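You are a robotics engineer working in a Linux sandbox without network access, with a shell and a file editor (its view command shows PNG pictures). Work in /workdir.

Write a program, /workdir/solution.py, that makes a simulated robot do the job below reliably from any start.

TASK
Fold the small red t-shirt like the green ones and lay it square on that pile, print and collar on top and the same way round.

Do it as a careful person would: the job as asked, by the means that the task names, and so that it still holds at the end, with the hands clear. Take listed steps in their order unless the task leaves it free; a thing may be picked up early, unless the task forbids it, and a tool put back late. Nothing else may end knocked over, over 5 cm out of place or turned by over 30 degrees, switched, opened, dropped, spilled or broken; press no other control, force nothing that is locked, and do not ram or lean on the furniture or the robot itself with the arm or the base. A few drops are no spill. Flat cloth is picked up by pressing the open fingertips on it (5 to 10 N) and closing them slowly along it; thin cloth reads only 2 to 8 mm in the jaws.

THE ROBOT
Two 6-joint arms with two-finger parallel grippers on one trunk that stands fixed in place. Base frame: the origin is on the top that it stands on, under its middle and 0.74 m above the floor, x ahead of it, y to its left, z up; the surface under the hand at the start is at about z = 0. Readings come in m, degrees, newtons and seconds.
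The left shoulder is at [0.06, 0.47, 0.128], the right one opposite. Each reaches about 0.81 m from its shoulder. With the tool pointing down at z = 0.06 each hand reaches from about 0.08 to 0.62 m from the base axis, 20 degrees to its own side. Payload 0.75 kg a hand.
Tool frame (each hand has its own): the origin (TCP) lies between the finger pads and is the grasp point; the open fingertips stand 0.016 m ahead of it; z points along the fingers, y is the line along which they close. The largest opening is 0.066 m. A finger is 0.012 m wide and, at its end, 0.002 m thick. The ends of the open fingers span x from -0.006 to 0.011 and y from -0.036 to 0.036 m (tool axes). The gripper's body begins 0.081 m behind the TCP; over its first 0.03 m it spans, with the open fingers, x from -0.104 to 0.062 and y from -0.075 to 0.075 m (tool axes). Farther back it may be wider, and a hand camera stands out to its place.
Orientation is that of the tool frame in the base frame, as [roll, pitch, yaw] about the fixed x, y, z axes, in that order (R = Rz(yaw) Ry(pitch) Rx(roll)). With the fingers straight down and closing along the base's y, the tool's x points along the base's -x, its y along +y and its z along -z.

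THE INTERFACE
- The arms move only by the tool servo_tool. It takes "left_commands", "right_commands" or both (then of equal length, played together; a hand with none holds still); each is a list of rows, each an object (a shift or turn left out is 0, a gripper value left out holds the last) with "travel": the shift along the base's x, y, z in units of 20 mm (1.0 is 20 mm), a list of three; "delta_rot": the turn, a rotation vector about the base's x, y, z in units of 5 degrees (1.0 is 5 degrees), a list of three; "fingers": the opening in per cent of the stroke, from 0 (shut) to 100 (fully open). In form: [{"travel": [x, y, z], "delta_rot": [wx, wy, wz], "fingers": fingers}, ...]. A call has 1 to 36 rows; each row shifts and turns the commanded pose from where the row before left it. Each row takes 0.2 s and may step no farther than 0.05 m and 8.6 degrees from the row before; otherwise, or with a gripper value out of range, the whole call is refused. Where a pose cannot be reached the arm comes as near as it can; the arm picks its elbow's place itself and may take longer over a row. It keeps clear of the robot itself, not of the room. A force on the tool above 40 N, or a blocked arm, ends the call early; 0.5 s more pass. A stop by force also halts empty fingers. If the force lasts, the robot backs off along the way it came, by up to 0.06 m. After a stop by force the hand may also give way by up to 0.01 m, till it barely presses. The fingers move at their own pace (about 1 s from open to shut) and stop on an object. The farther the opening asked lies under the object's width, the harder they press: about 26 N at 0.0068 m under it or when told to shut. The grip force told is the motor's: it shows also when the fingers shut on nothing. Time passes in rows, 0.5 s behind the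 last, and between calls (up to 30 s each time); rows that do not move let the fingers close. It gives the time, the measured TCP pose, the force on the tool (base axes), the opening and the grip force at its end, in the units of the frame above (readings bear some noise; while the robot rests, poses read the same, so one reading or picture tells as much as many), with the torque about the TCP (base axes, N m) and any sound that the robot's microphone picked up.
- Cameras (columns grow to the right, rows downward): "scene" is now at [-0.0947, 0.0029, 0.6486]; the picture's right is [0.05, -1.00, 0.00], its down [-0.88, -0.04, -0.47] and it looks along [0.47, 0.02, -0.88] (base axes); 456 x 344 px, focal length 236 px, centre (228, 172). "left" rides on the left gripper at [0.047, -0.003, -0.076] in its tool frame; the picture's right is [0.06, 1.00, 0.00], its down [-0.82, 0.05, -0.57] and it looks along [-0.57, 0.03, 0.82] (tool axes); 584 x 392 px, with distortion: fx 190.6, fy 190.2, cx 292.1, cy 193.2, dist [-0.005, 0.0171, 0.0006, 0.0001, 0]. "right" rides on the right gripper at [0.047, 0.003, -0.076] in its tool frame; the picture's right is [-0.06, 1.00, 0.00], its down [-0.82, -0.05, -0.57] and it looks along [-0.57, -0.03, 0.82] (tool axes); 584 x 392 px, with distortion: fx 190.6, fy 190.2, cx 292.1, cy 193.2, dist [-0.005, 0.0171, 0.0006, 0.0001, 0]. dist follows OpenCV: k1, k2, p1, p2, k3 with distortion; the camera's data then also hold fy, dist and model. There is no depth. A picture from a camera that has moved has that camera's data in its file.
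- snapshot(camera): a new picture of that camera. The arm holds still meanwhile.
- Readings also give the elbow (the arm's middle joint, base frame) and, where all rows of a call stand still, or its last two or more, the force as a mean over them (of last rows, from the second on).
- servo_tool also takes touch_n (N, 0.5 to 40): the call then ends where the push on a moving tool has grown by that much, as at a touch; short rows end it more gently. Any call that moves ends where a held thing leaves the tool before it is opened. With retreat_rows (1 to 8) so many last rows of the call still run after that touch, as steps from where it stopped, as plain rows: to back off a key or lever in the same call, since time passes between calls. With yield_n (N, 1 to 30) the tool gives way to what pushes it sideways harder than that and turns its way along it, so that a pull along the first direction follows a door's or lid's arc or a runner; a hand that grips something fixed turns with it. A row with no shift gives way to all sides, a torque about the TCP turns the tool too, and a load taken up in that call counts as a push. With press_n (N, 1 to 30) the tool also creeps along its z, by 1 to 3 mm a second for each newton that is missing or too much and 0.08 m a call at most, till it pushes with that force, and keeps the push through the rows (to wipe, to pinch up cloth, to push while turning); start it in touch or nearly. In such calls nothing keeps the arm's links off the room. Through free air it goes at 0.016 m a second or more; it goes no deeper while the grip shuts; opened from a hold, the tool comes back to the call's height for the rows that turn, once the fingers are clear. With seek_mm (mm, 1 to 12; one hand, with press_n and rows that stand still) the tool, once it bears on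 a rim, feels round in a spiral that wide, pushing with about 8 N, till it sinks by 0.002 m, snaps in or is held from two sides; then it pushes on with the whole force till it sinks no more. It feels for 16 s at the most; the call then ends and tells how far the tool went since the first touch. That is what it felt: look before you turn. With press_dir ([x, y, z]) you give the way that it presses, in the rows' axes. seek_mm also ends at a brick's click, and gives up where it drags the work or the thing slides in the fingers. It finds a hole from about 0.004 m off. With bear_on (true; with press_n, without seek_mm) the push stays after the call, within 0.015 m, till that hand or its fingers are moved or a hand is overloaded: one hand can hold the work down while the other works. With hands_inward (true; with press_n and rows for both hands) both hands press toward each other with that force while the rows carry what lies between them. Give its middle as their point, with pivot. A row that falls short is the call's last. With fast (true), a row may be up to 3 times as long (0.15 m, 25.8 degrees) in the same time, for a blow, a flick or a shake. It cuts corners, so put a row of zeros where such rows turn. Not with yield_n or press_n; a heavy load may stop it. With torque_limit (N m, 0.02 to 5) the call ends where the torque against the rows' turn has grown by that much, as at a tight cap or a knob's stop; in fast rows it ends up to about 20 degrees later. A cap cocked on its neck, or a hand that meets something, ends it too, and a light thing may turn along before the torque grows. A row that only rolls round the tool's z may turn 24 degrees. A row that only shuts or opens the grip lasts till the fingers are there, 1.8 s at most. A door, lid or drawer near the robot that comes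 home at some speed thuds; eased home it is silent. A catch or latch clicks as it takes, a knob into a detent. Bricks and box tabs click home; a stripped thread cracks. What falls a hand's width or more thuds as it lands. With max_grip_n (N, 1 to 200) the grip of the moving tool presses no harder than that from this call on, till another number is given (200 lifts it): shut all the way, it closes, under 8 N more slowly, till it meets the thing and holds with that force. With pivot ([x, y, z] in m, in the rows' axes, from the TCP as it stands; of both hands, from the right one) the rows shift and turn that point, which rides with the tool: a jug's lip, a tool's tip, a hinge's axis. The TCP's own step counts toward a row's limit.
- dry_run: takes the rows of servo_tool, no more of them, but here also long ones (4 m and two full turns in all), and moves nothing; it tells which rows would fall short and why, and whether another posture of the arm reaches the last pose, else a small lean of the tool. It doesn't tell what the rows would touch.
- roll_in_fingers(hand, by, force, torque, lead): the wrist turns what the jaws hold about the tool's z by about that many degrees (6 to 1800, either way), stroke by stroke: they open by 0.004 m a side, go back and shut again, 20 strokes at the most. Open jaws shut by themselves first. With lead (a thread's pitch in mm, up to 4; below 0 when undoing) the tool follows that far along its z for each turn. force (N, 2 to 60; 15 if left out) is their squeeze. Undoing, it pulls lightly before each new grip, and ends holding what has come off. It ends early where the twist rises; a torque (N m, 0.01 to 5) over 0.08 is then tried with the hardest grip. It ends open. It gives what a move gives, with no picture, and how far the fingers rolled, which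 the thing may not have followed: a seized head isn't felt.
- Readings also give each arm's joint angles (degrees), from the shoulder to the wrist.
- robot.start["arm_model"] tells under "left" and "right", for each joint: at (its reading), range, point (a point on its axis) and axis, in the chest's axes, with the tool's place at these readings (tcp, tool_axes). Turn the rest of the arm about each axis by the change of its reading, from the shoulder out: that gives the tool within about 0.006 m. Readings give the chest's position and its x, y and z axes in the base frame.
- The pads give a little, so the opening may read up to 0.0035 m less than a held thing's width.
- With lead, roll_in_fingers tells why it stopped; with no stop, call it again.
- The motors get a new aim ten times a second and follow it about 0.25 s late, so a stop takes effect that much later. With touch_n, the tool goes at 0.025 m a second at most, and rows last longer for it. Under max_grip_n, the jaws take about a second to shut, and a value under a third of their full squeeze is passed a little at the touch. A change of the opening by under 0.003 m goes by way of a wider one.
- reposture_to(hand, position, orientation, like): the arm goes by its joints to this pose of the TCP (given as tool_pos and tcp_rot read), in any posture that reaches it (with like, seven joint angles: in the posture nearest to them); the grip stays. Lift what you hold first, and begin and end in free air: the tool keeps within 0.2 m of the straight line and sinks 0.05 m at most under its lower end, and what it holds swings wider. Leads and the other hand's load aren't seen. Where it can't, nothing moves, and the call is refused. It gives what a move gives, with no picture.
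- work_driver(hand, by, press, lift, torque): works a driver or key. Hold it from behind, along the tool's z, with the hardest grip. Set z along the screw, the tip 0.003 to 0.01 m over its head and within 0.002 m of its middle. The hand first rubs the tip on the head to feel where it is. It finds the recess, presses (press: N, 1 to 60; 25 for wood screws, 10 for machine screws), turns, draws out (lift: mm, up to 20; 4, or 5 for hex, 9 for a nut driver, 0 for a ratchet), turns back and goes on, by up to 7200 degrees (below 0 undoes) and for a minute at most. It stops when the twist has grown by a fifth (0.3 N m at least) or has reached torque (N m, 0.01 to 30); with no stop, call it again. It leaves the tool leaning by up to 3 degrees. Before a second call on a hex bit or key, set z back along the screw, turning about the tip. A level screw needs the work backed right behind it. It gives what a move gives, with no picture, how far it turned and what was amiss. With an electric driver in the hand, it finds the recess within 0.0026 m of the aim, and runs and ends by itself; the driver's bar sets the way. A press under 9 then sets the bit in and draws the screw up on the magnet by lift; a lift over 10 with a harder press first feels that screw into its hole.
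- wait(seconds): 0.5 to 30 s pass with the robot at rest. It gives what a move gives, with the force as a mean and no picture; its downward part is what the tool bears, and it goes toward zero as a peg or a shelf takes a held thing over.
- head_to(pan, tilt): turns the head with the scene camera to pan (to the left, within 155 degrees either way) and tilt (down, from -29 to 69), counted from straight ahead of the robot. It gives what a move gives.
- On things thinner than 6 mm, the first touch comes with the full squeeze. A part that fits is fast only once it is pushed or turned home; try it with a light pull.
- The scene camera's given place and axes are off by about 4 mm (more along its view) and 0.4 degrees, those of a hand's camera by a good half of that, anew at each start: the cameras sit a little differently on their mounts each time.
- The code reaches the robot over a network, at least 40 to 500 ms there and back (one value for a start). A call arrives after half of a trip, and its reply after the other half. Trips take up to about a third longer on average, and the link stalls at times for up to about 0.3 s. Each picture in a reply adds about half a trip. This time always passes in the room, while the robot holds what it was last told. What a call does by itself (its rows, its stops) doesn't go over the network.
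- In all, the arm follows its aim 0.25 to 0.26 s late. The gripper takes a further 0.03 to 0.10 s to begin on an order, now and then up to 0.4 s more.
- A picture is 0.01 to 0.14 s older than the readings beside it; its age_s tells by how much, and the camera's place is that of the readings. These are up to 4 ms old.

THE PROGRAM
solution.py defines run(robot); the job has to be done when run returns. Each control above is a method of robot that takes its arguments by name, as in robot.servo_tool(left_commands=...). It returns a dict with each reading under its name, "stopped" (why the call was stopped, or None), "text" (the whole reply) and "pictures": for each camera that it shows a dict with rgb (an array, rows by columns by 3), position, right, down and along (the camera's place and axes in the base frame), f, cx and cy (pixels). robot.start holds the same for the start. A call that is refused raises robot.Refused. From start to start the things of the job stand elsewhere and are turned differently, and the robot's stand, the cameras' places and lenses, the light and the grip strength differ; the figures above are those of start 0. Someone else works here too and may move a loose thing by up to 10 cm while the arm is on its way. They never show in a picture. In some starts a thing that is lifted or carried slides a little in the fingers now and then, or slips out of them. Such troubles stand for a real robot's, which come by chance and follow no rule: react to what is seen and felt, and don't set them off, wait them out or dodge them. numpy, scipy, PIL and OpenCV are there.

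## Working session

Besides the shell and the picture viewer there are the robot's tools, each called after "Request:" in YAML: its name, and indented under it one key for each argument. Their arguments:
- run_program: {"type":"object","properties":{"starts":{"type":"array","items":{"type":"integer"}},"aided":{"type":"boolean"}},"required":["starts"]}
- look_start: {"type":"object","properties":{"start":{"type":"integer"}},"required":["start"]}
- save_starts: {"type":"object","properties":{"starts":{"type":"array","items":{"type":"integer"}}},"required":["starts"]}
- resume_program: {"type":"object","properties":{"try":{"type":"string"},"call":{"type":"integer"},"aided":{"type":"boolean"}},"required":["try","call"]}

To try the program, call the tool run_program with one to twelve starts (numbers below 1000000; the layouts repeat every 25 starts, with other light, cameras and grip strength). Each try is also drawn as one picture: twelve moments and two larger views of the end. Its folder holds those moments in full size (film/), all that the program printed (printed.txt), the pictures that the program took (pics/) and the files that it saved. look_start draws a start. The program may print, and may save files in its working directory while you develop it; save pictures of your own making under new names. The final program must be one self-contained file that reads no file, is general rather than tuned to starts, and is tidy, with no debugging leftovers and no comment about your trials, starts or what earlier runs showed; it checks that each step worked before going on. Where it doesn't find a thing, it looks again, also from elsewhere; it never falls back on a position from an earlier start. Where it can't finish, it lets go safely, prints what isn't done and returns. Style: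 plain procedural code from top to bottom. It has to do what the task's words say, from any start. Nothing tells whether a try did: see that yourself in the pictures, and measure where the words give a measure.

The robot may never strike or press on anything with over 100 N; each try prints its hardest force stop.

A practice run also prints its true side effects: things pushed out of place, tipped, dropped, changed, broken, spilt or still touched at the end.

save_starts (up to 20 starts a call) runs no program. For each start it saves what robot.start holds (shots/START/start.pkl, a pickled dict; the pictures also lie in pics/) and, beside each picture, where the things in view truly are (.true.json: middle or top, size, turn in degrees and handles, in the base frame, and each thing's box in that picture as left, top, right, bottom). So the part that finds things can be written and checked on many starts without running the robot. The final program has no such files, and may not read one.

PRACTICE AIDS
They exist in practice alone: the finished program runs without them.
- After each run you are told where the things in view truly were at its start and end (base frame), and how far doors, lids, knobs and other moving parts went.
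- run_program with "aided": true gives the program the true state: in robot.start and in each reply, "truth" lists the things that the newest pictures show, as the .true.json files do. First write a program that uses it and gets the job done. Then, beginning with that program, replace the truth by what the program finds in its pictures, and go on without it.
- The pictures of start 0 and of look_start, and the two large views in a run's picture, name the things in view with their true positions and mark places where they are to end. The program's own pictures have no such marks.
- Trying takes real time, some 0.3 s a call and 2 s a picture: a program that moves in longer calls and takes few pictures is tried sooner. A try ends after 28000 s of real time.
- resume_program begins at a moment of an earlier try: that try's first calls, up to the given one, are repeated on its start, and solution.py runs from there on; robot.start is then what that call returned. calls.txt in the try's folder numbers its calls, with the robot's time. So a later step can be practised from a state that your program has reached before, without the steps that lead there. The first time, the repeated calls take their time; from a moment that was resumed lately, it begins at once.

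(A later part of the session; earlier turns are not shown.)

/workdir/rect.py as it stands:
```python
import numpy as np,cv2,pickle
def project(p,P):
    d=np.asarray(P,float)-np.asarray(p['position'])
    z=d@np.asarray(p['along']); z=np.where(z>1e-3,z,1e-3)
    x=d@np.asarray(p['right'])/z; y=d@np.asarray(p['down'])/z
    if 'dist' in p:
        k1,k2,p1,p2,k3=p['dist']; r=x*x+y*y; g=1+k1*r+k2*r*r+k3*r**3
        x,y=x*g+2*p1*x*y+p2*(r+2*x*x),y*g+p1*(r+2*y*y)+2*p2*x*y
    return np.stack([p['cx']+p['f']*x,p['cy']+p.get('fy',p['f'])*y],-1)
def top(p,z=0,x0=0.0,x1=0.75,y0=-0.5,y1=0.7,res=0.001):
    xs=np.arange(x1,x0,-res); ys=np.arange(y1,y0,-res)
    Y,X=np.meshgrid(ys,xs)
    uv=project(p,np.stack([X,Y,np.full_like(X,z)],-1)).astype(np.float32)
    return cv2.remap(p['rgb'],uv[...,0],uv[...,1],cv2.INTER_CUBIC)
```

Request:
run_program:
  starts: [0,1,2,3,4,5,6,7,8,9,10,11]
  aided: true

```text
start 0: the program ran to its end; ended at 212 s after 149 calls; force stops 0; side effects: none; picture: runs/013_start0/film.png
truly, at the start (base frame, m): small red t-shirt middle [0.392, -0.041, 0.002], its own corners (two of the hem, then the upper outer ends) [[0.232, -0.277, 0.002], [0.117, 0.035, 0.002], [0.412, 0.236, 0.003], [0.587, -0.238, 0.003]], the middle of its top edge [0.582, 0.029, 0.002], 100% lying open; folded green t-shirt middle [0.414, 0.424, 0.031], turned -108.0 degrees; folded green t-shirt middle [0.423, 0.425, 0.01], turned -110.0 degrees; blue work shorts middle [0.325, -0.528, 0.027], its own corners (two of the hem, then the upper outer ends) [[0.363, -0.485, 0.002], [0.236, -0.49, 0.001], [0.296, -0.487, 0.013], [0.325, -0.439, 0.001]], the middle of its top edge [0.184, -0.504, 0.034], 24% lying open
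truly, at the end (base frame, m): small red t-shirt middle [0.397, 0.432, 0.05], its own corners (two of the hem, then the upper outer ends) [[0.514, 0.408, 0.053], [0.487, 0.349, 0.04], [0.431, 0.498, 0.059], [0.38, 0.367, 0.05]], the middle of its top edge [0.489, 0.413, 0.05], 26% lying open; folded green t-shirt middle [0.393, 0.472, 0.031], turned -111.0 degrees; folded green t-shirt middle [0.419, 0.435, 0.01], turned -111.0 degrees; blue work shorts middle [0.325, -0.528, 0.027], its own corners (two of the hem, then the upper outer ends) [[0.363, -0.485, 0.002], [0.236, -0.49, 0.001], [0.296, -0.487, 0.013], [0.325, -0.439, 0.001]], the middle of its top edge [0.184, -0.504, 0.034], 24% lying open; brown sample box right back ear middle [0.351, 0.679, 0.002], turned to 0.0 degrees (shut 90.0, open 0.0); brown sample box right lid wing middle [0.448, 0.69, 0.002], turned to 0.0 degrees (shut 90.0, open 0.0); brown sample box right side middle [0.253, 0.679, 0.002], turned to 0.0 degrees (shut 90.0, open 0.0)
truly, parts that move: brown sample box right back ear turns from 90 (shut) to 0 (open) degrees: 0 at the start, 0 to 0 on the way, 0 at the end; brown sample box right lid wing turns from 90 (shut) to 0 (open) degrees: 0 at the start, 0 to 0 on the way, 0 at the end; brown sample box right side turns from 90 (shut) to 0 (open) degrees: 0 at the start, 0 to 0 on the way, 0 at the end; brown sample box right front ear turns from 90 (shut) to 0 (open) degrees: -0 at the start, -0 to -0 on the way, -0 at the end; brown sample box lid turns from 90 (shut) to 0 (open) degrees: 0 at the start, 0 to 0 on the way, 0 at the end; brown sample box back wall turns from 90 (shut) to 0 (open) degrees: -0 at the start, -0 to -0 on the way, -0 at the end; brown sample box lid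 flap turns from 90 (shut) to 0 (open) degrees: 0 at the start, 0 to 0 on the way, 0 at the end; brown sample box front wall turns from 90 (shut) to 0 (open) degrees: -0 at the start, -0 to -0 on the way, -0 at the end

start 1: the program ran to its end; ended at 243 s after 143 calls; force stops 1, the hardest at 40 N; side effects: none; picture: runs/013_start1/film.png
truly, at the start (base frame, m): small red t-shirt middle [0.382, -0.046, 0.002], its own corners (two of the hem, then the upper outer ends) [[0.13, -0.18, 0.002], [0.175, 0.15, 0.002], [0.529, 0.189, 0.003], [0.462, -0.311, 0.003]], the middle of its top edge [0.583, -0.073, 0.002], 100% lying open; folded green t-shirt middle [0.314, 0.426, 0.031], turned -99.0 degrees; folded green t-shirt middle [0.324, 0.423, 0.01], turned -102.0 degrees; blue work shorts middle [0.325, -0.528, 0.027], its own corners (two of the hem, then the upper outer ends) [[0.363, -0.485, 0.002], [0.236, -0.49, 0.001], [0.296, -0.487, 0.013], [0.325, -0.439, 0.001]], the middle of its top edge [0.184, -0.504, 0.034], 24% lying open
truly, at the end (base frame, m): small red t-shirt middle [0.289, 0.428, 0.052], its own corners (two of the hem, then the upper outer ends) [[0.4, 0.44, 0.052], [0.366, 0.367, 0.051], [0.336, 0.461, 0.052], [0.303, 0.381, 0.056]], the middle of its top edge [0.398, 0.414, 0.048], 30% lying open; folded green t-shirt middle [0.314, 0.426, 0.031], turned -99.0 degrees; folded green t-shirt middle [0.324, 0.423, 0.01], turned -102.0 degrees; blue work shorts middle [0.325, -0.528, 0.027], its own corners (two of the hem, then the upper outer ends) [[0.363, -0.485, 0.002], [0.236, -0.49, 0.001], [0.296, -0.487, 0.013], [0.325, -0.439, 0.001]], the middle of its top edge [0.184, -0.504, 0.034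], 24% lying open; brown sample box right back ear middle [0.351, 0.679, 0.002], turned to 0.0 degrees (shut 90.0, open 0.0); brown sample box right lid wing middle [0.448, 0.69, 0.002], turned to 0.0 degrees (shut 90.0, open 0.0); brown sample box right side middle [0.253, 0.679, 0.002], turned to 0.0 degrees (shut 90.0, open 0.0)
truly, parts that move: brown sample box right back ear turns from 90 (shut) to 0 (open) degrees: 0 at the start, 0 to 0 on the way, 0 at the end; brown sample box right lid wing turns from 90 (shut) to 0 (open) degrees: 0 at the start, 0 to 0 on the way, 0 at the end; brown sample box right side turns from 90 (shut) to 0 (open) degrees: 0 at the start, 0 to 0 on the way, 0 at the end; brown sample box right front ear turns from 90 (shut) to 0 (open) degrees: -0 at the start, -0 to -0 on the way, -0 at the end; brown sample box back wall turns from 90 (shut) to 0 (open) degrees: -0 at the start, -0 to -0 on the way, -0 at the end; brown sample box lid turns from 90 (shut) to 0 (open) degrees: 0 at the start, 0 to 0 on the way, 0 at the end; brown sample box front wall turns from 90 (shut) to 0 (open) degrees: -0 at the start, -0 to -0 on the way, -0 at the end; brown sample box wall top turns from 90 (shut) to 0 (open) degrees: -0 at the start, -0 to -0 on the way, -0 at the end

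start 2: the program ran to its end; ended at 215 s after 157 calls; force stops 0; side effects: none; picture: runs/013_start2/film.png
truly, at the start (base frame, m): small red t-shirt middle [0.38, -0.025, 0.002], its own corners (two of the hem, then the upper outer ends) [[0.152, -0.197, 0.002], [0.145, 0.136, 0.002], [0.489, 0.23, 0.003], [0.5, -0.275, 0.003]], the middle of its top edge [0.583, -0.02, 0.002], 100% lying open; folded green t-shirt middle [0.303, 0.406, 0.031], turned -87.0 degrees; folded green t-shirt middle [0.314, 0.412, 0.01], turned -89.0 degrees; blue work shorts middle [0.325, -0.528, 0.027], its own corners (two of the hem, then the upper outer ends) [[0.363, -0.485, 0.002], [0.236, -0.49, 0.001], [0.295, -0.488, 0.013], [0.325, -0.439, 0.001]], the middle of its top edge [0.184, -0.504, 0.034], 24% lying open
truly, at the end (base frame, m): small red t-shirt middle [0.272, 0.397, 0.052], its own corners (two of the hem, then the upper outer ends) [[0.385, 0.415, 0.052], [0.379, 0.343, 0.056], [0.319, 0.434, 0.052], [0.286, 0.353, 0.057]], the middle of its top edge [0.37, 0.409, 0.05], 29% lying open; folded green t-shirt middle [0.303, 0.406, 0.031], turned -87.0 degrees; blue work shorts middle [0.325, -0.528, 0.027], its own corners (two of the hem, then the upper outer ends) [[0.363, -0.485, 0.002], [0.236, -0.49, 0.001], [0.295, -0.488, 0.013], [0.325, -0.439, 0.001]], the middle of its top edge [0.184, -0.504, 0.034], 24% lying open; folded green t-shirt middle [0.314, 0.412, 0.01], turned -89.0 degrees; brown sample box right back ear middle [0.352, 0.679, 0.002], turned to 0.0 degrees (shut 90.0, open 0.0); brown sample box right lid wing middle [0.449, 0.689, 0.002], turned to 0.0 degrees (shut 90.0, open 0.0); brown sample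 box right side middle [0.253, 0.679, 0.002], turned to 0.0 degrees (shut 90.0, open 0.0)
truly, parts that move: brown sample box right back ear turns from 90 (shut) to 0 (open) degrees: 0 at the start, 0 to 0 on the way, 0 at the end; brown sample box right lid wing turns from 90 (shut) to 0 (open) degrees: 0 at the start, 0 to 0 on the way, 0 at the end; brown sample box right side turns from 90 (shut) to 0 (open) degrees: 0 at the start, 0 to 0 on the way, 0 at the end; brown sample box right front ear turns from 90 (shut) to 0 (open) degrees: -0 at the start, -0 to -0 on the way, -0 at the end; brown sample box back wall turns from 90 (shut) to 0 (open) degrees: -0 at the start, -0 to -0 on the way, -0 at the end; brown sample box lid turns from 90 (shut) to 0 (open) degrees: 0 at the start, 0 to 0 on the way, 0 at the end; brown sample box front wall turns from 90 (shut) to 0 (open) degrees: -0 at the start, -0 to -0 on the way, -0 at the end; brown sample box wall top turns from 90 (shut) to 0 (open) degrees: -0 at the start, -0 to -0 on the way, -0 at the end

start 3: the program ran to its end; ended at 260 s after 158 calls; force stops 0; side effects: none; picture: runs/013_start3/film.png
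truly, at the start (base frame, m): small red t-shirt middle [0.416, 0.153, 0.002], its own corners (two of the hem, then the upper outer ends) [[0.175, 0.001, 0.002], [0.195, 0.333, 0.002], [0.546, 0.397, 0.003], [0.515, -0.106, 0.003]], the middle of its top edge [0.619, 0.14, 0.002], 100% lying open; folded green t-shirt middle [0.29, 0.603, 0.031], turned -78.0 degrees; folded green t-shirt middle [0.3, 0.616, 0.01], turned -80.0 degrees; blue work shorts middle [0.325, -0.328, 0.027], its own corners (two of the hem, then the upper outer ends) [[0.363, -0.285, 0.002], [0.236, -0.29, 0.001], [0.295, -0.288, 0.013], [0.325, -0.239, 0.001]], the middle of its top edge [0.184, -0.304, 0.034], 24% lying open
truly, at the end (base frame, m): small red t-shirt middle [0.265, 0.595, 0.052], its own corners (two of the hem, then the upper outer ends) [[0.366, 0.63, 0.052], [0.37, 0.567, 0.049], [0.276, 0.659, 0.056], [0.294, 0.553, 0.05]], the middle of its top edge [0.366, 0.617, 0.051], 27% lying open; blue work shorts middle [0.325, -0.328, 0.027], its own corners (two of the hem, then the upper outer ends) [[0.363, -0.285, 0.002], [0.236, -0.29, 0.001], [0.295, -0.287, 0.013], [0.325, -0.239, 0.001]], the middle of its top edge [0.184, -0.304, 0.034], 24% lying open; folded green t-shirt middle [0.289, 0.604, 0.031], turned -78.0 degrees; folded green t-shirt middle [0.3, 0.616, 0.01], turned -80.0 degrees
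truly, parts that move: brown sample box right back ear turns from 90 (shut) to 0 (open) degrees: 0 at the start, 0 to 0 on the way, 0 at the end; brown sample box right lid wing turns from 90 (shut) to 0 (open) degrees: 0 at the start, 0 to 0 on the way, 0 at the end; brown sample box right side turns from 90 (shut) to 0 (open) degrees: 0 at the start, 0 to 0 on the way, 0 at the end; brown sample box right front ear turns from 90 (shut) to 0 (open) degrees: -0 at the start, -0 to -0 on the way, -0 at the end; brown sample box back wall turns from 90 (shut) to 0 (open) degrees: -0 at the start, -0 to -0 on the way, -0 at the end; brown sample box lid turns from 90 (shut) to 0 (open) degrees: 0 at the start, 0 to 0 on the way, 0 at the end; brown sample box front wall turns from 90 (shut) to 0 (open) degrees: -0 at the start, -0 to -0 on the way, -0 at the end; brown sample box wall top turns from 90 (shut) to 0 (open) degrees: -0 at the start, -0 to -0 on the way, -0 at the end

start 4: the program ran to its end; ended at 254 s after 152 calls; force stops 0; side effects: none; picture: runs/013_start4/film.png
truly, at the start (base frame, m): small red t-shirt middle [0.422, 0.155, 0.002], its own corners (two of the hem, then the upper outer ends) [[0.214, -0.041, 0.002], [0.171, 0.29, 0.002], [0.503, 0.42, 0.003], [0.568, -0.08, 0.003]], the middle of its top edge [0.623, 0.181, 0.002], 100% lying open; blue work shorts middle [0.325, -0.328, 0.027], its own corners (two of the hem, then the upper outer ends) [[0.363, -0.285, 0.002], [0.236, -0.29, 0.001], [0.295, -0.288, 0.013], [0.325, -0.239, 0.001]], the middle of its top edge [0.184, -0.304, 0.034], 24% lying open; folded green t-shirt middle [0.261, 0.639, 0.031], turned -102.0 degrees; folded green t-shirt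 middle [0.27, 0.637, 0.01], turned -104.0 degrees
truly, at the end (base frame, m): small red t-shirt middle [0.248, 0.645, 0.052], its own corners (two of the hem, then the upper outer ends) [[0.362, 0.65, 0.052], [0.325, 0.575, 0.048], [0.282, 0.688, 0.055], [0.267, 0.602, 0.047]], the middle of its top edge [0.355, 0.642, 0.057], 29% lying open; blue work shorts middle [0.325, -0.328, 0.027], its own corners (two of the hem, then the upper outer ends) [[0.363, -0.285, 0.002], [0.236, -0.29, 0.001], [0.295, -0.288, 0.013], [0.325, -0.239, 0.001]], the middle of its top edge [0.184, -0.304, 0.034], 24% lying open; folded green t-shirt middle [0.254, 0.649, 0.031], turned -103.0 degrees; folded green t-shirt middle [0.269, 0.64, 0.01], turned -105.0 degrees
truly, parts that move: brown sample box right back ear turns from 90 (shut) to 0 (open) degrees: 0 at the start, 0 to 0 on the way, 0 at the end; brown sample box right side turns from 90 (shut) to 0 (open) degrees: 0 at the start, 0 to 0 on the way, 0 at the end; brown sample box right lid wing turns from 90 (shut) to 0 (open) degrees: 0 at the start, 0 to 0 on the way, 0 at the end; brown sample box right front ear turns from 90 (shut) to 0 (open) degrees: -0 at the start, -0 to -0 on the way, -0 at the end; brown sample box back wall turns from 90 (shut) to 0 (open) degrees: -0 at the start, -0 to -0 on the way, -0 at the end; brown sample box front wall turns from 90 (shut) to 0 (open) degrees: -0 at the start, -0 to -0 on the way, -0 at the end; brown sample box wall top turns from 90 (shut) to 0 (open) degrees: -0 at the start, -0 to -0 on the way, -0 at the end; brown sample box inner wall turns from 90 (shut) to 0 (open) degrees: -0 at the start, -0 to -0 on the way, -0 at the end

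start 5: the program ran to its end; ended at 204 s after 138 calls; force stops 0; side effects: none; picture: runs/013_start5/film.png
truly, at the start (base frame, m): small red t-shirt middle [0.412, 0.048, 0.002], its own corners (two of the hem, then the upper outer ends) [[0.149, -0.062, 0.002], [0.224, 0.262, 0.002], [0.58, 0.268, 0.003], [0.467, -0.224, 0.003]], the middle of its top edge [0.61, 0.002, 0.002], 100% lying open; folded green t-shirt middle [0.295, 0.535, 0.031], turned -79.0 degrees; folded green t-shirt middle [0.306, 0.547, 0.01], turned -82.0 degrees; blue work shorts middle [0.325, -0.428, 0.027], its own corners (two of the hem, then the upper outer ends) [[0.363, -0.385, 0.002], [0.236, -0.39, 0.001], [0.296, -0.387, 0.013], [0.325, -0.339, 0.001]], the middle of its top edge [0.184, -0.404, 0.034], 24% lying open
truly, at the end (base frame, m): small red t-shirt middle [0.273, 0.527, 0.053], its own corners (two of the hem, then the upper outer ends) [[0.385, 0.549, 0.051], [0.395, 0.499, 0.058], [0.279, 0.575, 0.054], [0.297, 0.469, 0.051]], the middle of its top edge [0.368, 0.537, 0.051], 27% lying open; blue work shorts middle [0.325, -0.428, 0.027], its own corners (two of the hem, then the upper outer ends) [[0.363, -0.385, 0.002], [0.236, -0.39, 0.001], [0.296, -0.387, 0.013], [0.325, -0.339, 0.001]], the middle of its top edge [0.184, -0.404, 0.034], 24% lying open; folded green t-shirt middle [0.295, 0.535, 0.031], turned -79.0 degrees; folded green t-shirt middle [0.306, 0.547, 0.01], turned -82.0 degrees
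truly, parts that move: brown sample box right lid wing turns from 90 (shut) to 0 (open) degrees: 0 at the start, 0 to 0 on the way, 0 at the end; brown sample box right back ear turns from 90 (shut) to 0 (open) degrees: 0 at the start, 0 to 0 on the way, 0 at the end; brown sample box right side turns from 90 (shut) to 0 (open) degrees: 0 at the start, 0 to 0 on the way, 0 at the end; brown sample box right front ear turns from 90 (shut) to 0 (open) degrees: -0 at the start, -0 to -0 on the way, -0 at the end; brown sample box back wall turns from 90 (shut) to 0 (open) degrees: -0 at the start, -0 to -0 on the way, -0 at the end; brown sample box lid turns from 90 (shut) to 0 (open) degrees: 0 at the start, 0 to 0 on the way, 0 at the end; brown sample box front wall turns from 90 (shut) to 0 (open) degrees: -0 at the start, -0 to -0 on the way, -0 at the end; brown sample box wall top turns from 90 (shut) to 0 (open) degrees: -0 at the start, -0 to -0 on the way, -0 at the end

start 6: the program ran to its end; ended at 224 s after 140 calls; force stops 0; side effects: none; picture: runs/013_start6/film.png
truly, at the start (base frame, m): small red t-shirt middle [0.414, -0.04, 0.002], its own corners (two of the hem, then the upper outer ends) [[0.219, -0.248, 0.002], [0.155, 0.079, 0.002], [0.478, 0.23, 0.003], [0.575, -0.265, 0.003]], the middle of its top edge [0.613, -0.001, 0.002], 100% lying open; folded green t-shirt middle [0.316, 0.422, 0.031], turned -94.0 degrees; folded green t-shirt middle [0.326, 0.421, 0.01], turned -97.0 degrees
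truly, at the end (base frame, m): small red t-shirt middle [0.294, 0.416, 0.051], its own corners (two of the hem, then the upper outer ends) [[0.415, 0.417, 0.051], [0.4, 0.346, 0.057], [0.308, 0.478, 0.055], [0.26, 0.416, 0.052]], the middle of its top edge [0.387, 0.416, 0.055], 29% lying open; folded green t-shirt middle [0.307, 0.432, 0.031], turned -95.0 degrees; folded green t-shirt middle [0.325, 0.422, 0.01], turned -97.0 degrees; blue work shorts middle [0.325, -0.528, 0.027], its own corners (two of the hem, then the upper outer ends) [[0.363, -0.485, 0.002], [0.236, -0.49, 0.001], [0.296, -0.487, 0.013], [0.325, -0.439, 0.001]], the middle of its top edge [0.184, -0.504, 0.034], 24% lying open; brown sample box right back ear middle [0.351, 0.679, 0.002], turned to 0.0 degrees (shut 90.0, open 0.0); brown sample box right lid wing middle [0.448, 0.69, 0.002], turned to 0.0 degrees (shut 90.0, open 0.0); brown sample box right side middle [0.253, 0.679, 0.002], turned to 0.0 degrees (shut 90.0, open 0.0)
truly, parts that move: brown sample box right back ear turns from 90 (shut) to 0 (open) degrees: 0 at the start, 0 to 0 on the way, 0 at the end; brown sample box right lid wing turns from 90 (shut) to 0 (open) degrees: 0 at the start, 0 to 0 on the way, 0 at the end; brown sample box right side turns from 90 (shut) to 0 (open) degrees: 0 at the start, 0 to 0 on the way, 0 at the end; brown sample box right front ear turns from 90 (shut) to 0 (open) degrees: -0 at the start, -0 to -0 on the way, -0 at the end; brown sample box back wall turns from 90 (shut) to 0 (open) degrees: -0 at the start, -0 to -0 on the way, -0 at the end; brown sample box lid turns from 90 (shut) to 0 (open) degrees: 0 at the start, 0 to 0 on the way, 0 at the end; brown sample box front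 wall turns from 90 (shut) to 0 (open) degrees: -0 at the start, -0 to -0 on the way, -0 at the end; brown sample box wall top turns from 90 (shut) to 0 (open) degrees: -0 at the start, -0 to -0 on the way, -0 at the end

start 7: the program ran to its end; ended at 270 s after 154 calls; force stops 0; side effects: none; picture: runs/013_start7/film.png
truly, at the start (base frame, m): small red t-shirt middle [0.439, 0.158, 0.002], its own corners (two of the hem, then the upper outer ends) [[0.227, -0.033, 0.002], [0.191, 0.298, 0.002], [0.526, 0.421, 0.003], [0.58, -0.081, 0.003]], the middle of its top edge [0.641, 0.18, 0.002], 100% lying open; blue work shorts middle [0.325, -0.328, 0.027], its own corners (two of the hem, then the upper outer ends) [[0.363, -0.285, 0.002], [0.236, -0.29, 0.001], [0.296, -0.287, 0.013], [0.325, -0.239, 0.001]], the middle of its top edge [0.184, -0.304, 0.034], 24% lying open; folded green t-shirt middle [0.294, 0.633, 0.031], turned -87.0 degrees
truly, at the end (base frame, m): small red t-shirt middle [0.275, 0.632, 0.053], its own corners (two of the hem, then the upper outer ends) [[0.398, 0.667, 0.052], [0.397, 0.597, 0.055], [0.278, 0.687, 0.058], [0.241, 0.604, 0.048]], the middle of its top edge [0.362, 0.651, 0.047], 30% lying open; blue work shorts middle [0.325, -0.328, 0.027], its own corners (two of the hem, then the upper outer ends) [[0.363, -0.285, 0.002], [0.236, -0.29, 0.001], [0.295, -0.287, 0.013], [0.325, -0.239, 0.001]], the middle of its top edge [0.184, -0.304, 0.034], 24% lying open; folded green t-shirt middle [0.294, 0.633, 0.031], turned -87.0 degrees; folded green t-shirt middle [0.306, 0.639, 0.01], turned -89.0 degrees
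truly, parts that move: brown sample box right back ear turns from 90 (shut) to 0 (open) degrees: 0 at the start, 0 to 0 on the way, 0 at the end; brown sample box right lid wing turns from 90 (shut) to 0 (open) degrees: 0 at the start, 0 to 0 on the way, 0 at the end; brown sample box right side turns from 90 (shut) to 0 (open) degrees: 0 at the start, 0 to 0 on the way, 0 at the end; brown sample box right front ear turns from 90 (shut) to 0 (open) degrees: -0 at the start, -0 to -0 on the way, -0 at the end; brown sample box back wall turns from 90 (shut) to 0 (open) degrees: -0 at the start, -0 to -0 on the way, -0 at the end; brown sample box lid turns from 90 (shut) to 0 (open) degrees: 0 at the start, 0 to 0 on the way, 0 at the end; brown sample box front wall turns from 90 (shut) to 0 (open) degrees: -0 at the start, -0 to -0 on the way, -0 at the end; brown sample box wall top turns from 90 (shut) to 0 (open) degrees: -0 at the start, -0 to -0 on the way, -0 at the end

start 8: the program ran to its end; ended at 287 s after 171 calls; force stops 1, the hardest at 40 N; side effects: shirt pile was pushed out of place; shirt pile is still touched; picture: runs/013_start8/film.png
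truly, at the start (base frame, m): small red t-shirt middle [0.417, 0.003, 0.002], its own corners (two of the hem, then the upper outer ends) [[0.239, -0.221, 0.002], [0.149, 0.1, 0.002], [0.459, 0.277, 0.003], [0.596, -0.209, 0.003]], the middle of its top edge [0.612, 0.058, 0.002], 100% lying open; folded green t-shirt middle [0.298, 0.4, 0.031], turned -120.0 degrees; folded green t-shirt middle [0.307, 0.403, 0.01], turned -122.0 degrees; blue work shorts middle [0.325, -0.528, 0.027], its own corners (two of the hem, then the upper outer ends) [[0.363, -0.485, 0.002], [0.236, -0.49, 0.001], [0.295, -0.488, 0.013], [0.325, -0.439, 0.001]], the middle of its top edge [0.184, -0.504, 0.034], 24% lying open
truly, at the end (base frame, m): small red t-shirt middle [0.353, 0.159, 0.013], its own corners (two of the hem, then the upper outer ends) [[0.456, 0.13, 0.009], [0.41, 0.05, 0.018], [0.32, 0.19, 0.008], [0.359, 0.113, 0.009]], the middle of its top edge [0.435, 0.095, 0.007], 29% lying open; folded green t-shirt middle [0.314, 0.431, 0.01], turned -116.0 degrees; blue work shorts middle [0.325, -0.528, 0.027], its own corners (two of the hem, then the upper outer ends) [[0.363, -0.485, 0.002], [0.236, -0.49, 0.001], [0.295, -0.488, 0.013], [0.325, -0.439, 0.001]], the middle of its top edge [0.184, -0.504, 0.034], 24% lying open; folded green t-shirt middle [0.225, 0.521, 0.029], turned -80.0 degrees; brown sample box right back ear middle [0.352, 0.679, 0.002], turned to 0.0 degrees (shut 90.0, open 0.0); brown sample box right lid wing middle [0.449, 0.689, 0.002], turned to 0.0 degrees (shut 90.0, open 0.0); brown sample box right side middle [0.253, 0.679, 0.002], turned to 0.0 degrees (shut 90.0, open 0.0)
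truly, parts that move: brown sample box right back ear turns from 90 (shut) to 0 (open) degrees: 0 at the start, 0 to 0 on the way, 0 at the end; brown sample box right lid wing turns from 90 (shut) to 0 (open) degrees: 0 at the start, 0 to 0 on the way, 0 at the end; brown sample box right side turns from 90 (shut) to 0 (open) degrees: 0 at the start, 0 to 0 on the way, 0 at the end; brown sample box right front ear turns from 90 (shut) to 0 (open) degrees: -0 at the start, -0 to -0 on the way, -0 at the end; brown sample box back wall turns from 90 (shut) to 0 (open) degrees: -0 at the start, -0 to -0 on the way, -0 at the end; brown sample box lid turns from 90 (shut) to 0 (open) degrees: 0 at the start, 0 to 0 on the way, 0 at the end; brown sample box front wall turns from 90 (shut) to 0 (open) degrees: -0 at the start, -0 to -0 on the way, -0 at the end; brown sample box wall top turns from 90 (shut) to 0 (open) degrees: -0 at the start, -0 to -0 on the way, -0 at the end

start 9: the program ran to its end; ended at 239 s after 138 calls; force stops 0; side effects: none; picture: runs/013_start9/film.png
truly, at the start (base frame, m): small red t-shirt middle [0.341, -0.077, 0.002], its own corners (two of the hem, then the upper outer ends) [[0.103, -0.235, 0.002], [0.116, 0.098, 0.002], [0.464, 0.17, 0.002], [0.446, -0.334, 0.003]], the middle of its top edge [0.544, -0.085, 0.002], 100% lying open; folded green t-shirt middle [0.304, 0.317, 0.031], turned -92.0 degrees; folded green t-shirt middle [0.314, 0.319, 0.01], turned -94.0 degrees
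truly, at the end (base frame, m): small red t-shirt middle [0.278, 0.318, 0.052], its own corners (two of the hem, then the upper outer ends) [[0.394, 0.332, 0.053], [0.389, 0.279, 0.055], [0.284, 0.371, 0.05], [0.285, 0.281, 0.054]], the middle of its top edge [0.367, 0.314, 0.051], 26% lying open; folded green t-shirt middle [0.279, 0.338, 0.031], turned -92.0 degrees; folded green t-shirt middle [0.311, 0.321, 0.01], turned -95.0 degrees; blue work shorts middle [0.325, -0.578, 0.027], its own corners (two of the hem, then the upper outer ends) [[0.363, -0.535, 0.002], [0.236, -0.54, 0.001], [0.295, -0.538, 0.013], [0.325, -0.489, 0.001]], the middle of its top edge [0.184, -0.554, 0.034], 24% lying open; brown sample box right back ear middle [0.352, 0.629, 0.002], turned to 0.0 degrees (shut 90.0, open 0.0); brown sample box right lid wing middle [0.449, 0.639, 0.002], turned to 0.0 degrees (shut 90.0, open 0.0); brown sample box right side middle [0.253, 0.629, 0.002], turned to 0.0 degrees (shut 90.0, open 0.0); brown sample box right front ear middle [0.153, 0.629, 0.002], turned to -0.0 degrees (shut 90.0, open 0.0)
truly, parts that move: brown sample box right lid wing turns from 90 (shut) to 0 (open) degrees: 0 at the start, 0 to 0 on the way, 0 at the end; brown sample box right back ear turns from 90 (shut) to 0 (open) degrees: 0 at the start, 0 to 0 on the way, 0 at the end; brown sample box right side turns from 90 (shut) to 0 (open) degrees: 0 at the start, 0 to 0 on the way, 0 at the end; brown sample box right front ear turns from 90 (shut) to 0 (open) degrees: -0 at the start, -0 to -0 on the way, -0 at the end; brown sample box back wall turns from 90 (shut) to 0 (open) degrees: -0 at the start, -0 to -0 on the way, -0 at the end; brown sample box front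 wall turns from 90 (shut) to 0 (open) degrees: -0 at the start, -0 to -0 on the way, -0 at the end; brown sample box wall top turns from 90 (shut) to 0 (open) degrees: -0 at the start, -0 to -0 on the way, -0 at the end; brown sample box inner wall turns from 90 (shut) to 0 (open) degrees: -0 at the start, -0 to -0 on the way, -0 at the end

start 10: the program ran to its end; ended at 303 s after 162 calls; force stops 0; side effects: none; picture: runs/013_start10/film.png
truly, at the start (base frame, m): small red t-shirt middle [0.341, -0.033, 0.002], its own corners (two of the hem, then the upper outer ends) [[0.148, -0.243, 0.002], [0.08, 0.083, 0.002], [0.402, 0.238, 0.003], [0.505, -0.256, 0.003]], the middle of its top edge [0.539, 0.009, 0.002], 100% lying open; folded green t-shirt middle [0.371, 0.443, 0.031], turned -82.0 degrees; folded green t-shirt middle [0.383, 0.453, 0.01], turned -85.0 degrees; blue work shorts middle [0.325, -0.528, 0.027], its own corners (two of the hem, then the upper outer ends) [[0.363, -0.485, 0.002], [0.236, -0.49, 0.001], [0.295, -0.488, 0.013], [0.325, -0.439, 0.001]], the middle of its top edge [0.184, -0.504, 0.034], 24% lying open
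truly, at the end (base frame, m): small red t-shirt middle [0.356, 0.434, 0.052], its own corners (two of the hem, then the upper outer ends) [[0.452, 0.475, 0.051], [0.468, 0.402, 0.051], [0.371, 0.493, 0.052], [0.37, 0.416, 0.051]], the middle of its top edge [0.451, 0.461, 0.049], 26% lying open; folded green t-shirt middle [0.361, 0.45, 0.031], turned -83.0 degrees; folded green t-shirt middle [0.38, 0.455, 0.01], turned -85.0 degrees; blue work shorts middle [0.325, -0.528, 0.027], its own corners (two of the hem, then the upper outer ends) [[0.363, -0.485, 0.002], [0.236, -0.49, 0.001], [0.295, -0.488, 0.013], [0.325, -0.439, 0.001]], the middle of its top edge [0.184, -0.504, 0.034], 24% lying open; brown sample box right back ear middle [0.352, 0.679, 0.002], turned to 0.0 degrees (shut 90.0, open 0.0); brown sample box right lid wing middle [0.449, 0.689, 0.002], turned to 0.0 degrees (shut 90.0, open 0.0); brown sample box right side middle [0.253, 0.679, 0.002], turned to 0.0 degrees (shut 90.0, open 0.0)
truly, parts that move: brown sample box right back ear turns from 90 (shut) to 0 (open) degrees: 0 at the start, 0 to 0 on the way, 0 at the end; brown sample box right lid wing turns from 90 (shut) to 0 (open) degrees: 0 at the start, 0 to 0 on the way, 0 at the end; brown sample box right side turns from 90 (shut) to 0 (open) degrees: 0 at the start, 0 to 0 on the way, 0 at the end; brown sample box lid flap turns from 90 (shut) to 0 (open) degrees: 0 at the start, 0 to 0 on the way, 0 at the end; brown sample box lid turns from 90 (shut) to 0 (open) degrees: 0 at the start, 0 to 0 on the way, 0 at the end; brown sample box right front ear turns from 90 (shut) to 0 (open) degrees: -0 at the start, -0 to -0 on the way, -0 at the end; brown sample box back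 wall turns from 90 (shut) to 0 (open) degrees: -0 at the start, -0 to -0 on the way, -0 at the end; brown sample box front wall turns from 90 (shut) to 0 (open) degrees: -0 at the start, -0 to -0 on the way, -0 at the end

start 11: the program ran to its end; ended at 242 s after 177 calls; force stops 0; side effects: none; picture: runs/013_start11/film.png
truly, at the start (base frame, m): small red t-shirt middle [0.437, -0.019, 0.002], its own corners (two of the hem, then the upper outer ends) [[0.181, -0.145, 0.002], [0.236, 0.183, 0.002], [0.592, 0.211, 0.003], [0.509, -0.287, 0.003]], the middle of its top edge [0.637, -0.052, 0.002], 100% lying open; folded green t-shirt middle [0.376, 0.416, 0.031], turned -118.0 degrees; folded green t-shirt middle [0.385, 0.42, 0.01], turned -121.0 degrees; blue work shorts middle [0.325, -0.528, 0.027], its own corners (two of the hem, then the upper outer ends) [[0.363, -0.485, 0.002], [0.236, -0.49, 0.001], [0.295, -0.488, 0.013], [0.325, -0.439, 0.001]], the middle of its top edge [0.184, -0.504, 0.034], 24% lying open
truly, at the end (base frame, m): small red t-shirt middle [0.368, 0.419, 0.052], its own corners (two of the hem, then the upper outer ends) [[0.477, 0.386, 0.058], [0.446, 0.341, 0.05], [0.398, 0.44, 0.049], [0.36, 0.368, 0.056]], the middle of its top edge [0.463, 0.384, 0.053], 29% lying open; folded green t-shirt middle [0.376, 0.42, 0.031], turned -118.0 degrees; folded green t-shirt middle [0.385, 0.421, 0.01], turned -121.0 degrees; blue work shorts middle [0.325, -0.528, 0.027], its own corners (two of the hem, then the upper outer ends) [[0.363, -0.485, 0.002], [0.236, -0.49, 0.001], [0.295, -0.488, 0.013], [0.325, -0.439, 0.001]], the middle of its top edge [0.184, -0.504, 0.034], 24% lying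 open; brown sample box right back ear middle [0.352, 0.679, 0.002], turned to 0.0 degrees (shut 90.0, open 0.0); brown sample box right lid wing middle [0.449, 0.689, 0.002], turned to 0.0 degrees (shut 90.0, open 0.0); brown sample box right side middle [0.253, 0.679, 0.002], turned to 0.0 degrees (shut 90.0, open 0.0)
truly, parts that move: brown sample box right back ear turns from 90 (shut) to 0 (open) degrees: 0 at the start, 0 to 0 on the way, 0 at the end; brown sample box right lid wing turns from 90 (shut) to 0 (open) degrees: 0 at the start, 0 to 0 on the way, 0 at the end; brown sample box right side turns from 90 (shut) to 0 (open) degrees: 0 at the start, 0 to 0 on the way, 0 at the end; brown sample box right front ear turns from 90 (shut) to 0 (open) degrees: -0 at the start, -0 to -0 on the way, -0 at the end; brown sample box lid turns from 90 (shut) to 0 (open) degrees: 0 at the start, 0 to 0 on the way, 0 at the end; brown sample box back wall turns from 90 (shut) to 0 (open) degrees: -0 at the start, -0 to -0 on the way, -0 at the end; brown sample box lid flap turns from 90 (shut) to 0 (open) degrees: 0 at the start, 0 to 0 on the way, 0 at the end; brown sample box front wall turns from 90 (shut) to 0 (open) degrees: -0 at the start, -0 to -0 on the way, -0 at the end
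```

```bash
cd /workdir; python3 ev.py 013 all; for s in 0 1 2 3 4 5 6 7 8 9 10 11; do echo -n "s$s "; grep -E "^(PINCH|HELD False)|stopped" runs/013_start$s/log.txt | sed -E 's/servo_tool.*stopped/stopped/; s/PINCH//; s/; the comm.*//; s/ of \[.*//' | cut -c1-90 | tr '\n' ' '; echo; done; python3 gv.py 4 013 0:-1 1:-1 2:-1 3:-1 4:-1 5:-1 6:-1 7:-1 8:-1 9:-1 10:-1 11:-1
```

```text
s0  #98  ang  -2.8 L 205 W 165/187 skew   2 neck 183, 10 hem 205,-10 top 43 z 12
s0  #108 ang -16.0 L 207 W 165/187 skew  -1 neck 187, 13 hem 207,-11 top 42 z 12
s0  #136 ang -25.0 L 209 W 155/179 skew -11 neck 183, 23 hem 210,-23 top 80 z 50 | dang -4.0 near  37  37 left -56 -58 right -22 -49 neck  -7,-28
s0  #149 ang -24.6 L 207 W 158/180 skew -15 neck 182, 29 hem 207,-27 top 82 z 50 | dang -3.6 near  39  44 left -54 -56 right -24 -47 neck  -4,-21
   GREEN MOVED [-0.021  0.048  0.   ] -3.0
s1  #96  ang   5.2 L 195 W 188/187 skew -11 neck 203, 18 hem 188, -7 top 37 z 12
s1  #106 ang -10.6 L 196 W 187/187 skew -11 neck 205, 19 hem 189, -7 top 36 z 11
s1  #138 ang -14.1 L 189 W 186/212 skew   1 neck 207, 14 hem 195,-14 top 72 z 52 | dang -5.1 near   1 -17 left   4   0 right   8 -22 neck -30,  1
s2  #109 ang  -0.7 L 202 W 185/190 skew  -6 neck 196, 18 hem 199,-13 top 32 z 11
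s2  #119 ang   1.8 L 204 W 183/192 skew  -8 neck 198, 18 hem 202,-14 top 32 z 11
s2  #152 ang  -8.3 L 209 W 178/189 skew  -9 neck 190, 30 hem 206,-28 top 74 z 52 | dang -11.3 near   2 -24 left   1 -36 right  14 -32 neck -47, -1
s3  #106 ang   4.3 L 192 W 177/183 skew  -5 neck 193,  0 hem 190,  2 top 34 z 13
s3  #116 ang  15.7 L 194 W 177/182 skew  -5 neck 194,  1 hem 191,  1 top 34 z 12
s3  #145 ang   2.7 L 200 W 170/181 skew  -6 neck 192, 20 hem 197,-15 top 76 z 52 | dang -9.3 near   4 -18 left  -5 -33 right  14 -23 neck -43, -7
s3  #158 ang   5.3 L 184 W 172/203 skew  -4 neck 193, 15 hem 193,-19 top 80 z 52 | dang -6.7 near   7  -9 left  -4 -10 right  13 -24 neck -36, -3
s4  #97  ang  -5.9 L 193 W 189/196 skew  -9 neck 203, 22 hem 195,-19 top 48 z 13
s4  #107 ang  -8.6 L 194 W 189/197 skew -10 neck 205, 24 hem 195,-22 top 47 z 12
s4  #137 ang -19.7 L 191 W 184/178 skew  -9 neck 194, 32 hem 192,-31 top 77 z 51 | dang -6.7 near  17   5 left -16 -43 right -11 -29 neck -21, -4
s4  #152 ang -16.5 L 191 W 184/184 skew -16 neck 194, 37 hem 191,-32 top 79 z 52 | dang -3.5 near  16  21 left -11 -24 right  -7 -18 neck -15, 16
   GREEN MOVED [-0.007  0.01   0.   ] -1.0
s5  #95  ang  -1.8 L 207 W 174/179 skew   3 neck 190, -5 hem 206, -1 top 37 z 13
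s5  #105 ang   9.1 L 210 W 172/177 skew   0 neck 191, -3 hem 207, -2 top 35 z 12
s5  #133 ang   2.5 L 215 W 167/174 skew   0 neck 189,  8 hem 210,-14 top 74 z 53 | dang -8.5 near  11 -14 left  -4 -32 right  20 -16 neck -42,-12
s6  #97  ang  -1.8 L 210 W 185/188 skew -10 neck 185, 20 hem 206,-22 top 38 z 13
s6  #107 ang  -6.7 L 209 W 183/188 skew -11 neck 186, 19 hem 205,-21 top 34 z 12
s6  #135 ang -10.9 L 215 W 175/168 skew -13 neck 185, 25 hem 211,-30 top 74 z 51 | dang -5.9 near  12   7 left -22 -48 right  -8 -26 neck -33, -9
   GREEN MOVED [-0.009  0.01   0.   ] -1.0
s7  #97  ang  -1.1 L 205 W 183/185 skew  -6 neck 175, 10 hem 202, -6 top 37 z 13
s7  #108 ang   3.0 L 207 W 181/184 skew  -5 neck 179, 10 hem 204, -7 top 37 z 13
s7  #141 ang   1.5 L 214 W 176/193 skew  -8 neck 175, 22 hem 211,-18 top 74 z 53 | dang -1.5 near   6   9 left -12  -9 right   1 -13 neck -46, 12
s7  #154 ang   1.5 L 215 W 177/192 skew -10 neck 176, 24 hem 211,-20 top 74 z 53 | dang -1.5 near   4   9 left -11  -9 right   1 -12 neck -46, 14
s8  #96  ang  -0.0 L 193 W 189/203 skew  -5 neck 194,  8 hem 189, -5 top 50 z 14
s8  #106 ang -29.3 L 195 W 191/198 skew  -6 neck 195,  7 hem 190, -5 top 51 z 13
s8  #171 ang -41.1 L 198 W 181/203 skew  -8 neck 191,  7 hem 193, -5 top 54 z 13
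   GREEN MOVED [-0.073  0.121 -0.002] 40.0
s9  #95  ang   0.8 L 204 W 181/177 skew  -1 neck 169, -2 hem 200,  5 top 36 z 13
s9  #105 ang  -2.6 L 206 W 178/177 skew  -2 neck 171, -1 hem 201,  3 top 36 z 12
s9  #133 ang  -4.4 L 209 W 174/172 skew   4 neck 177,  4 hem 202, -7 top 73 z 52 | dang -2.4 near  32  21 left -25 -35 right -10 -17 neck -26,-21
   GREEN MOVED [-0.025  0.021  0.   ] 0.0
s10 #118 ang   2.3 L 196 W 178/184 skew   2 neck 189, 14 hem 193,-17 top 37 z 13
s10 #128 ang   8.9 L 197 W 178/185 skew   3 neck 191, 15 hem 194,-16 top 36 z 13
s10 #157 ang   5.2 L 198 W 172/193 skew   1 neck 193, 20 hem 200,-23 top 76 z 52 | dang -1.8 near  14   9 left -23 -18 right  -5 -22 neck -24, -0
   GREEN MOVED [-0.01   0.007  0.   ] -1.0
s11 #116 ang   5.8 L 202 W 187/187 skew  -2 neck 193, 12 hem 197,-11 top 37 z 11
s11 #126 ang -17.7 L 204 W 187/188 skew  -1 neck 195, 11 hem 199,-10 top 35 z 11
s11 #135 ang -26.7 L 205 W 188/187 skew  -0 neck 195, 11 hem 199,-10 top 34 z 11
s11 #163 ang -30.3 L 207 W 182/186 skew  -2 neck 193, 20 hem 200,-18 top 72 z 52 | dang -2.3 near  19  14 left  -7 -13 right   0 -10 neck -19,  9
s11 #177 ang -30.4 L 209 W 182/185 skew  -4 neck 193, 20 hem 202,-18 top 74 z 52 | dang -2.4 near  17  13 left  -6 -13 right   1  -9 neck -21,  9
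   GREEN MOVED [0.    0.004 0.   ] 0.0
s0  [4.1, 4.1]  [4.4, 1.7]  [3.1, 2.7]  [7.8] 
s1  [2.5, 2.1]  [2.5, 2.3] #77 stopped in row 2 (right hand): the force on the tool passed its limit at 40 N (the rea  [1.7, 3.0] #112 stopped in row 6 (left hand): the held thing left the tool  [5.3] 
s2  [2.3, 2.3]  [5.9, 2.3]  [0.0, 2.3]  [1.6, 6.2] #125 stopped in row 6 (left hand): the held thing left the tool  [6.6] 
s3  [2.8, 2.1]  [2.4, 2.1]  [2.8, 2.8]  [3.8] 
s4  [2.2, 5.2]  [1.9, 4.4]  [7.0, 8.5]  [6.3] 
s5  [3.2, 2.2]  [2.7, 2.4]  [6.2, 1.6]  [7.3] 
s6  [3.4, 4.9]  [2.0, 2.2]  [2.0, 2.4]  [7.0] 
s7  [2.7, 1.9]  [2.7, 1.8]  [1.8, 2.5] #115 stopped in row 6 (left hand): the held thing left the tool  [6.5] 
s8  [2.4, 2.1]  [2.4, 4.8]  [6.9, 2.1]  [0.0]  [0.0] #168 stopped in row 3 (left hand): the force on the tool passed its limit at 40 N (the rea 
s9  [3.0, 2.2]  [4.4, 2.2]  [3.0, 2.6]  [7.4] 
s10  [3.2, 2.5]  [4.4, 3.2]  [1.5, 4.4]  [2.3, 6.8]  [6.3] 
s11  [2.4, 2.0]  [2.4, 2.2]  [0.0, 2.0]  [1.6, 2.6]  [6.2] 
```

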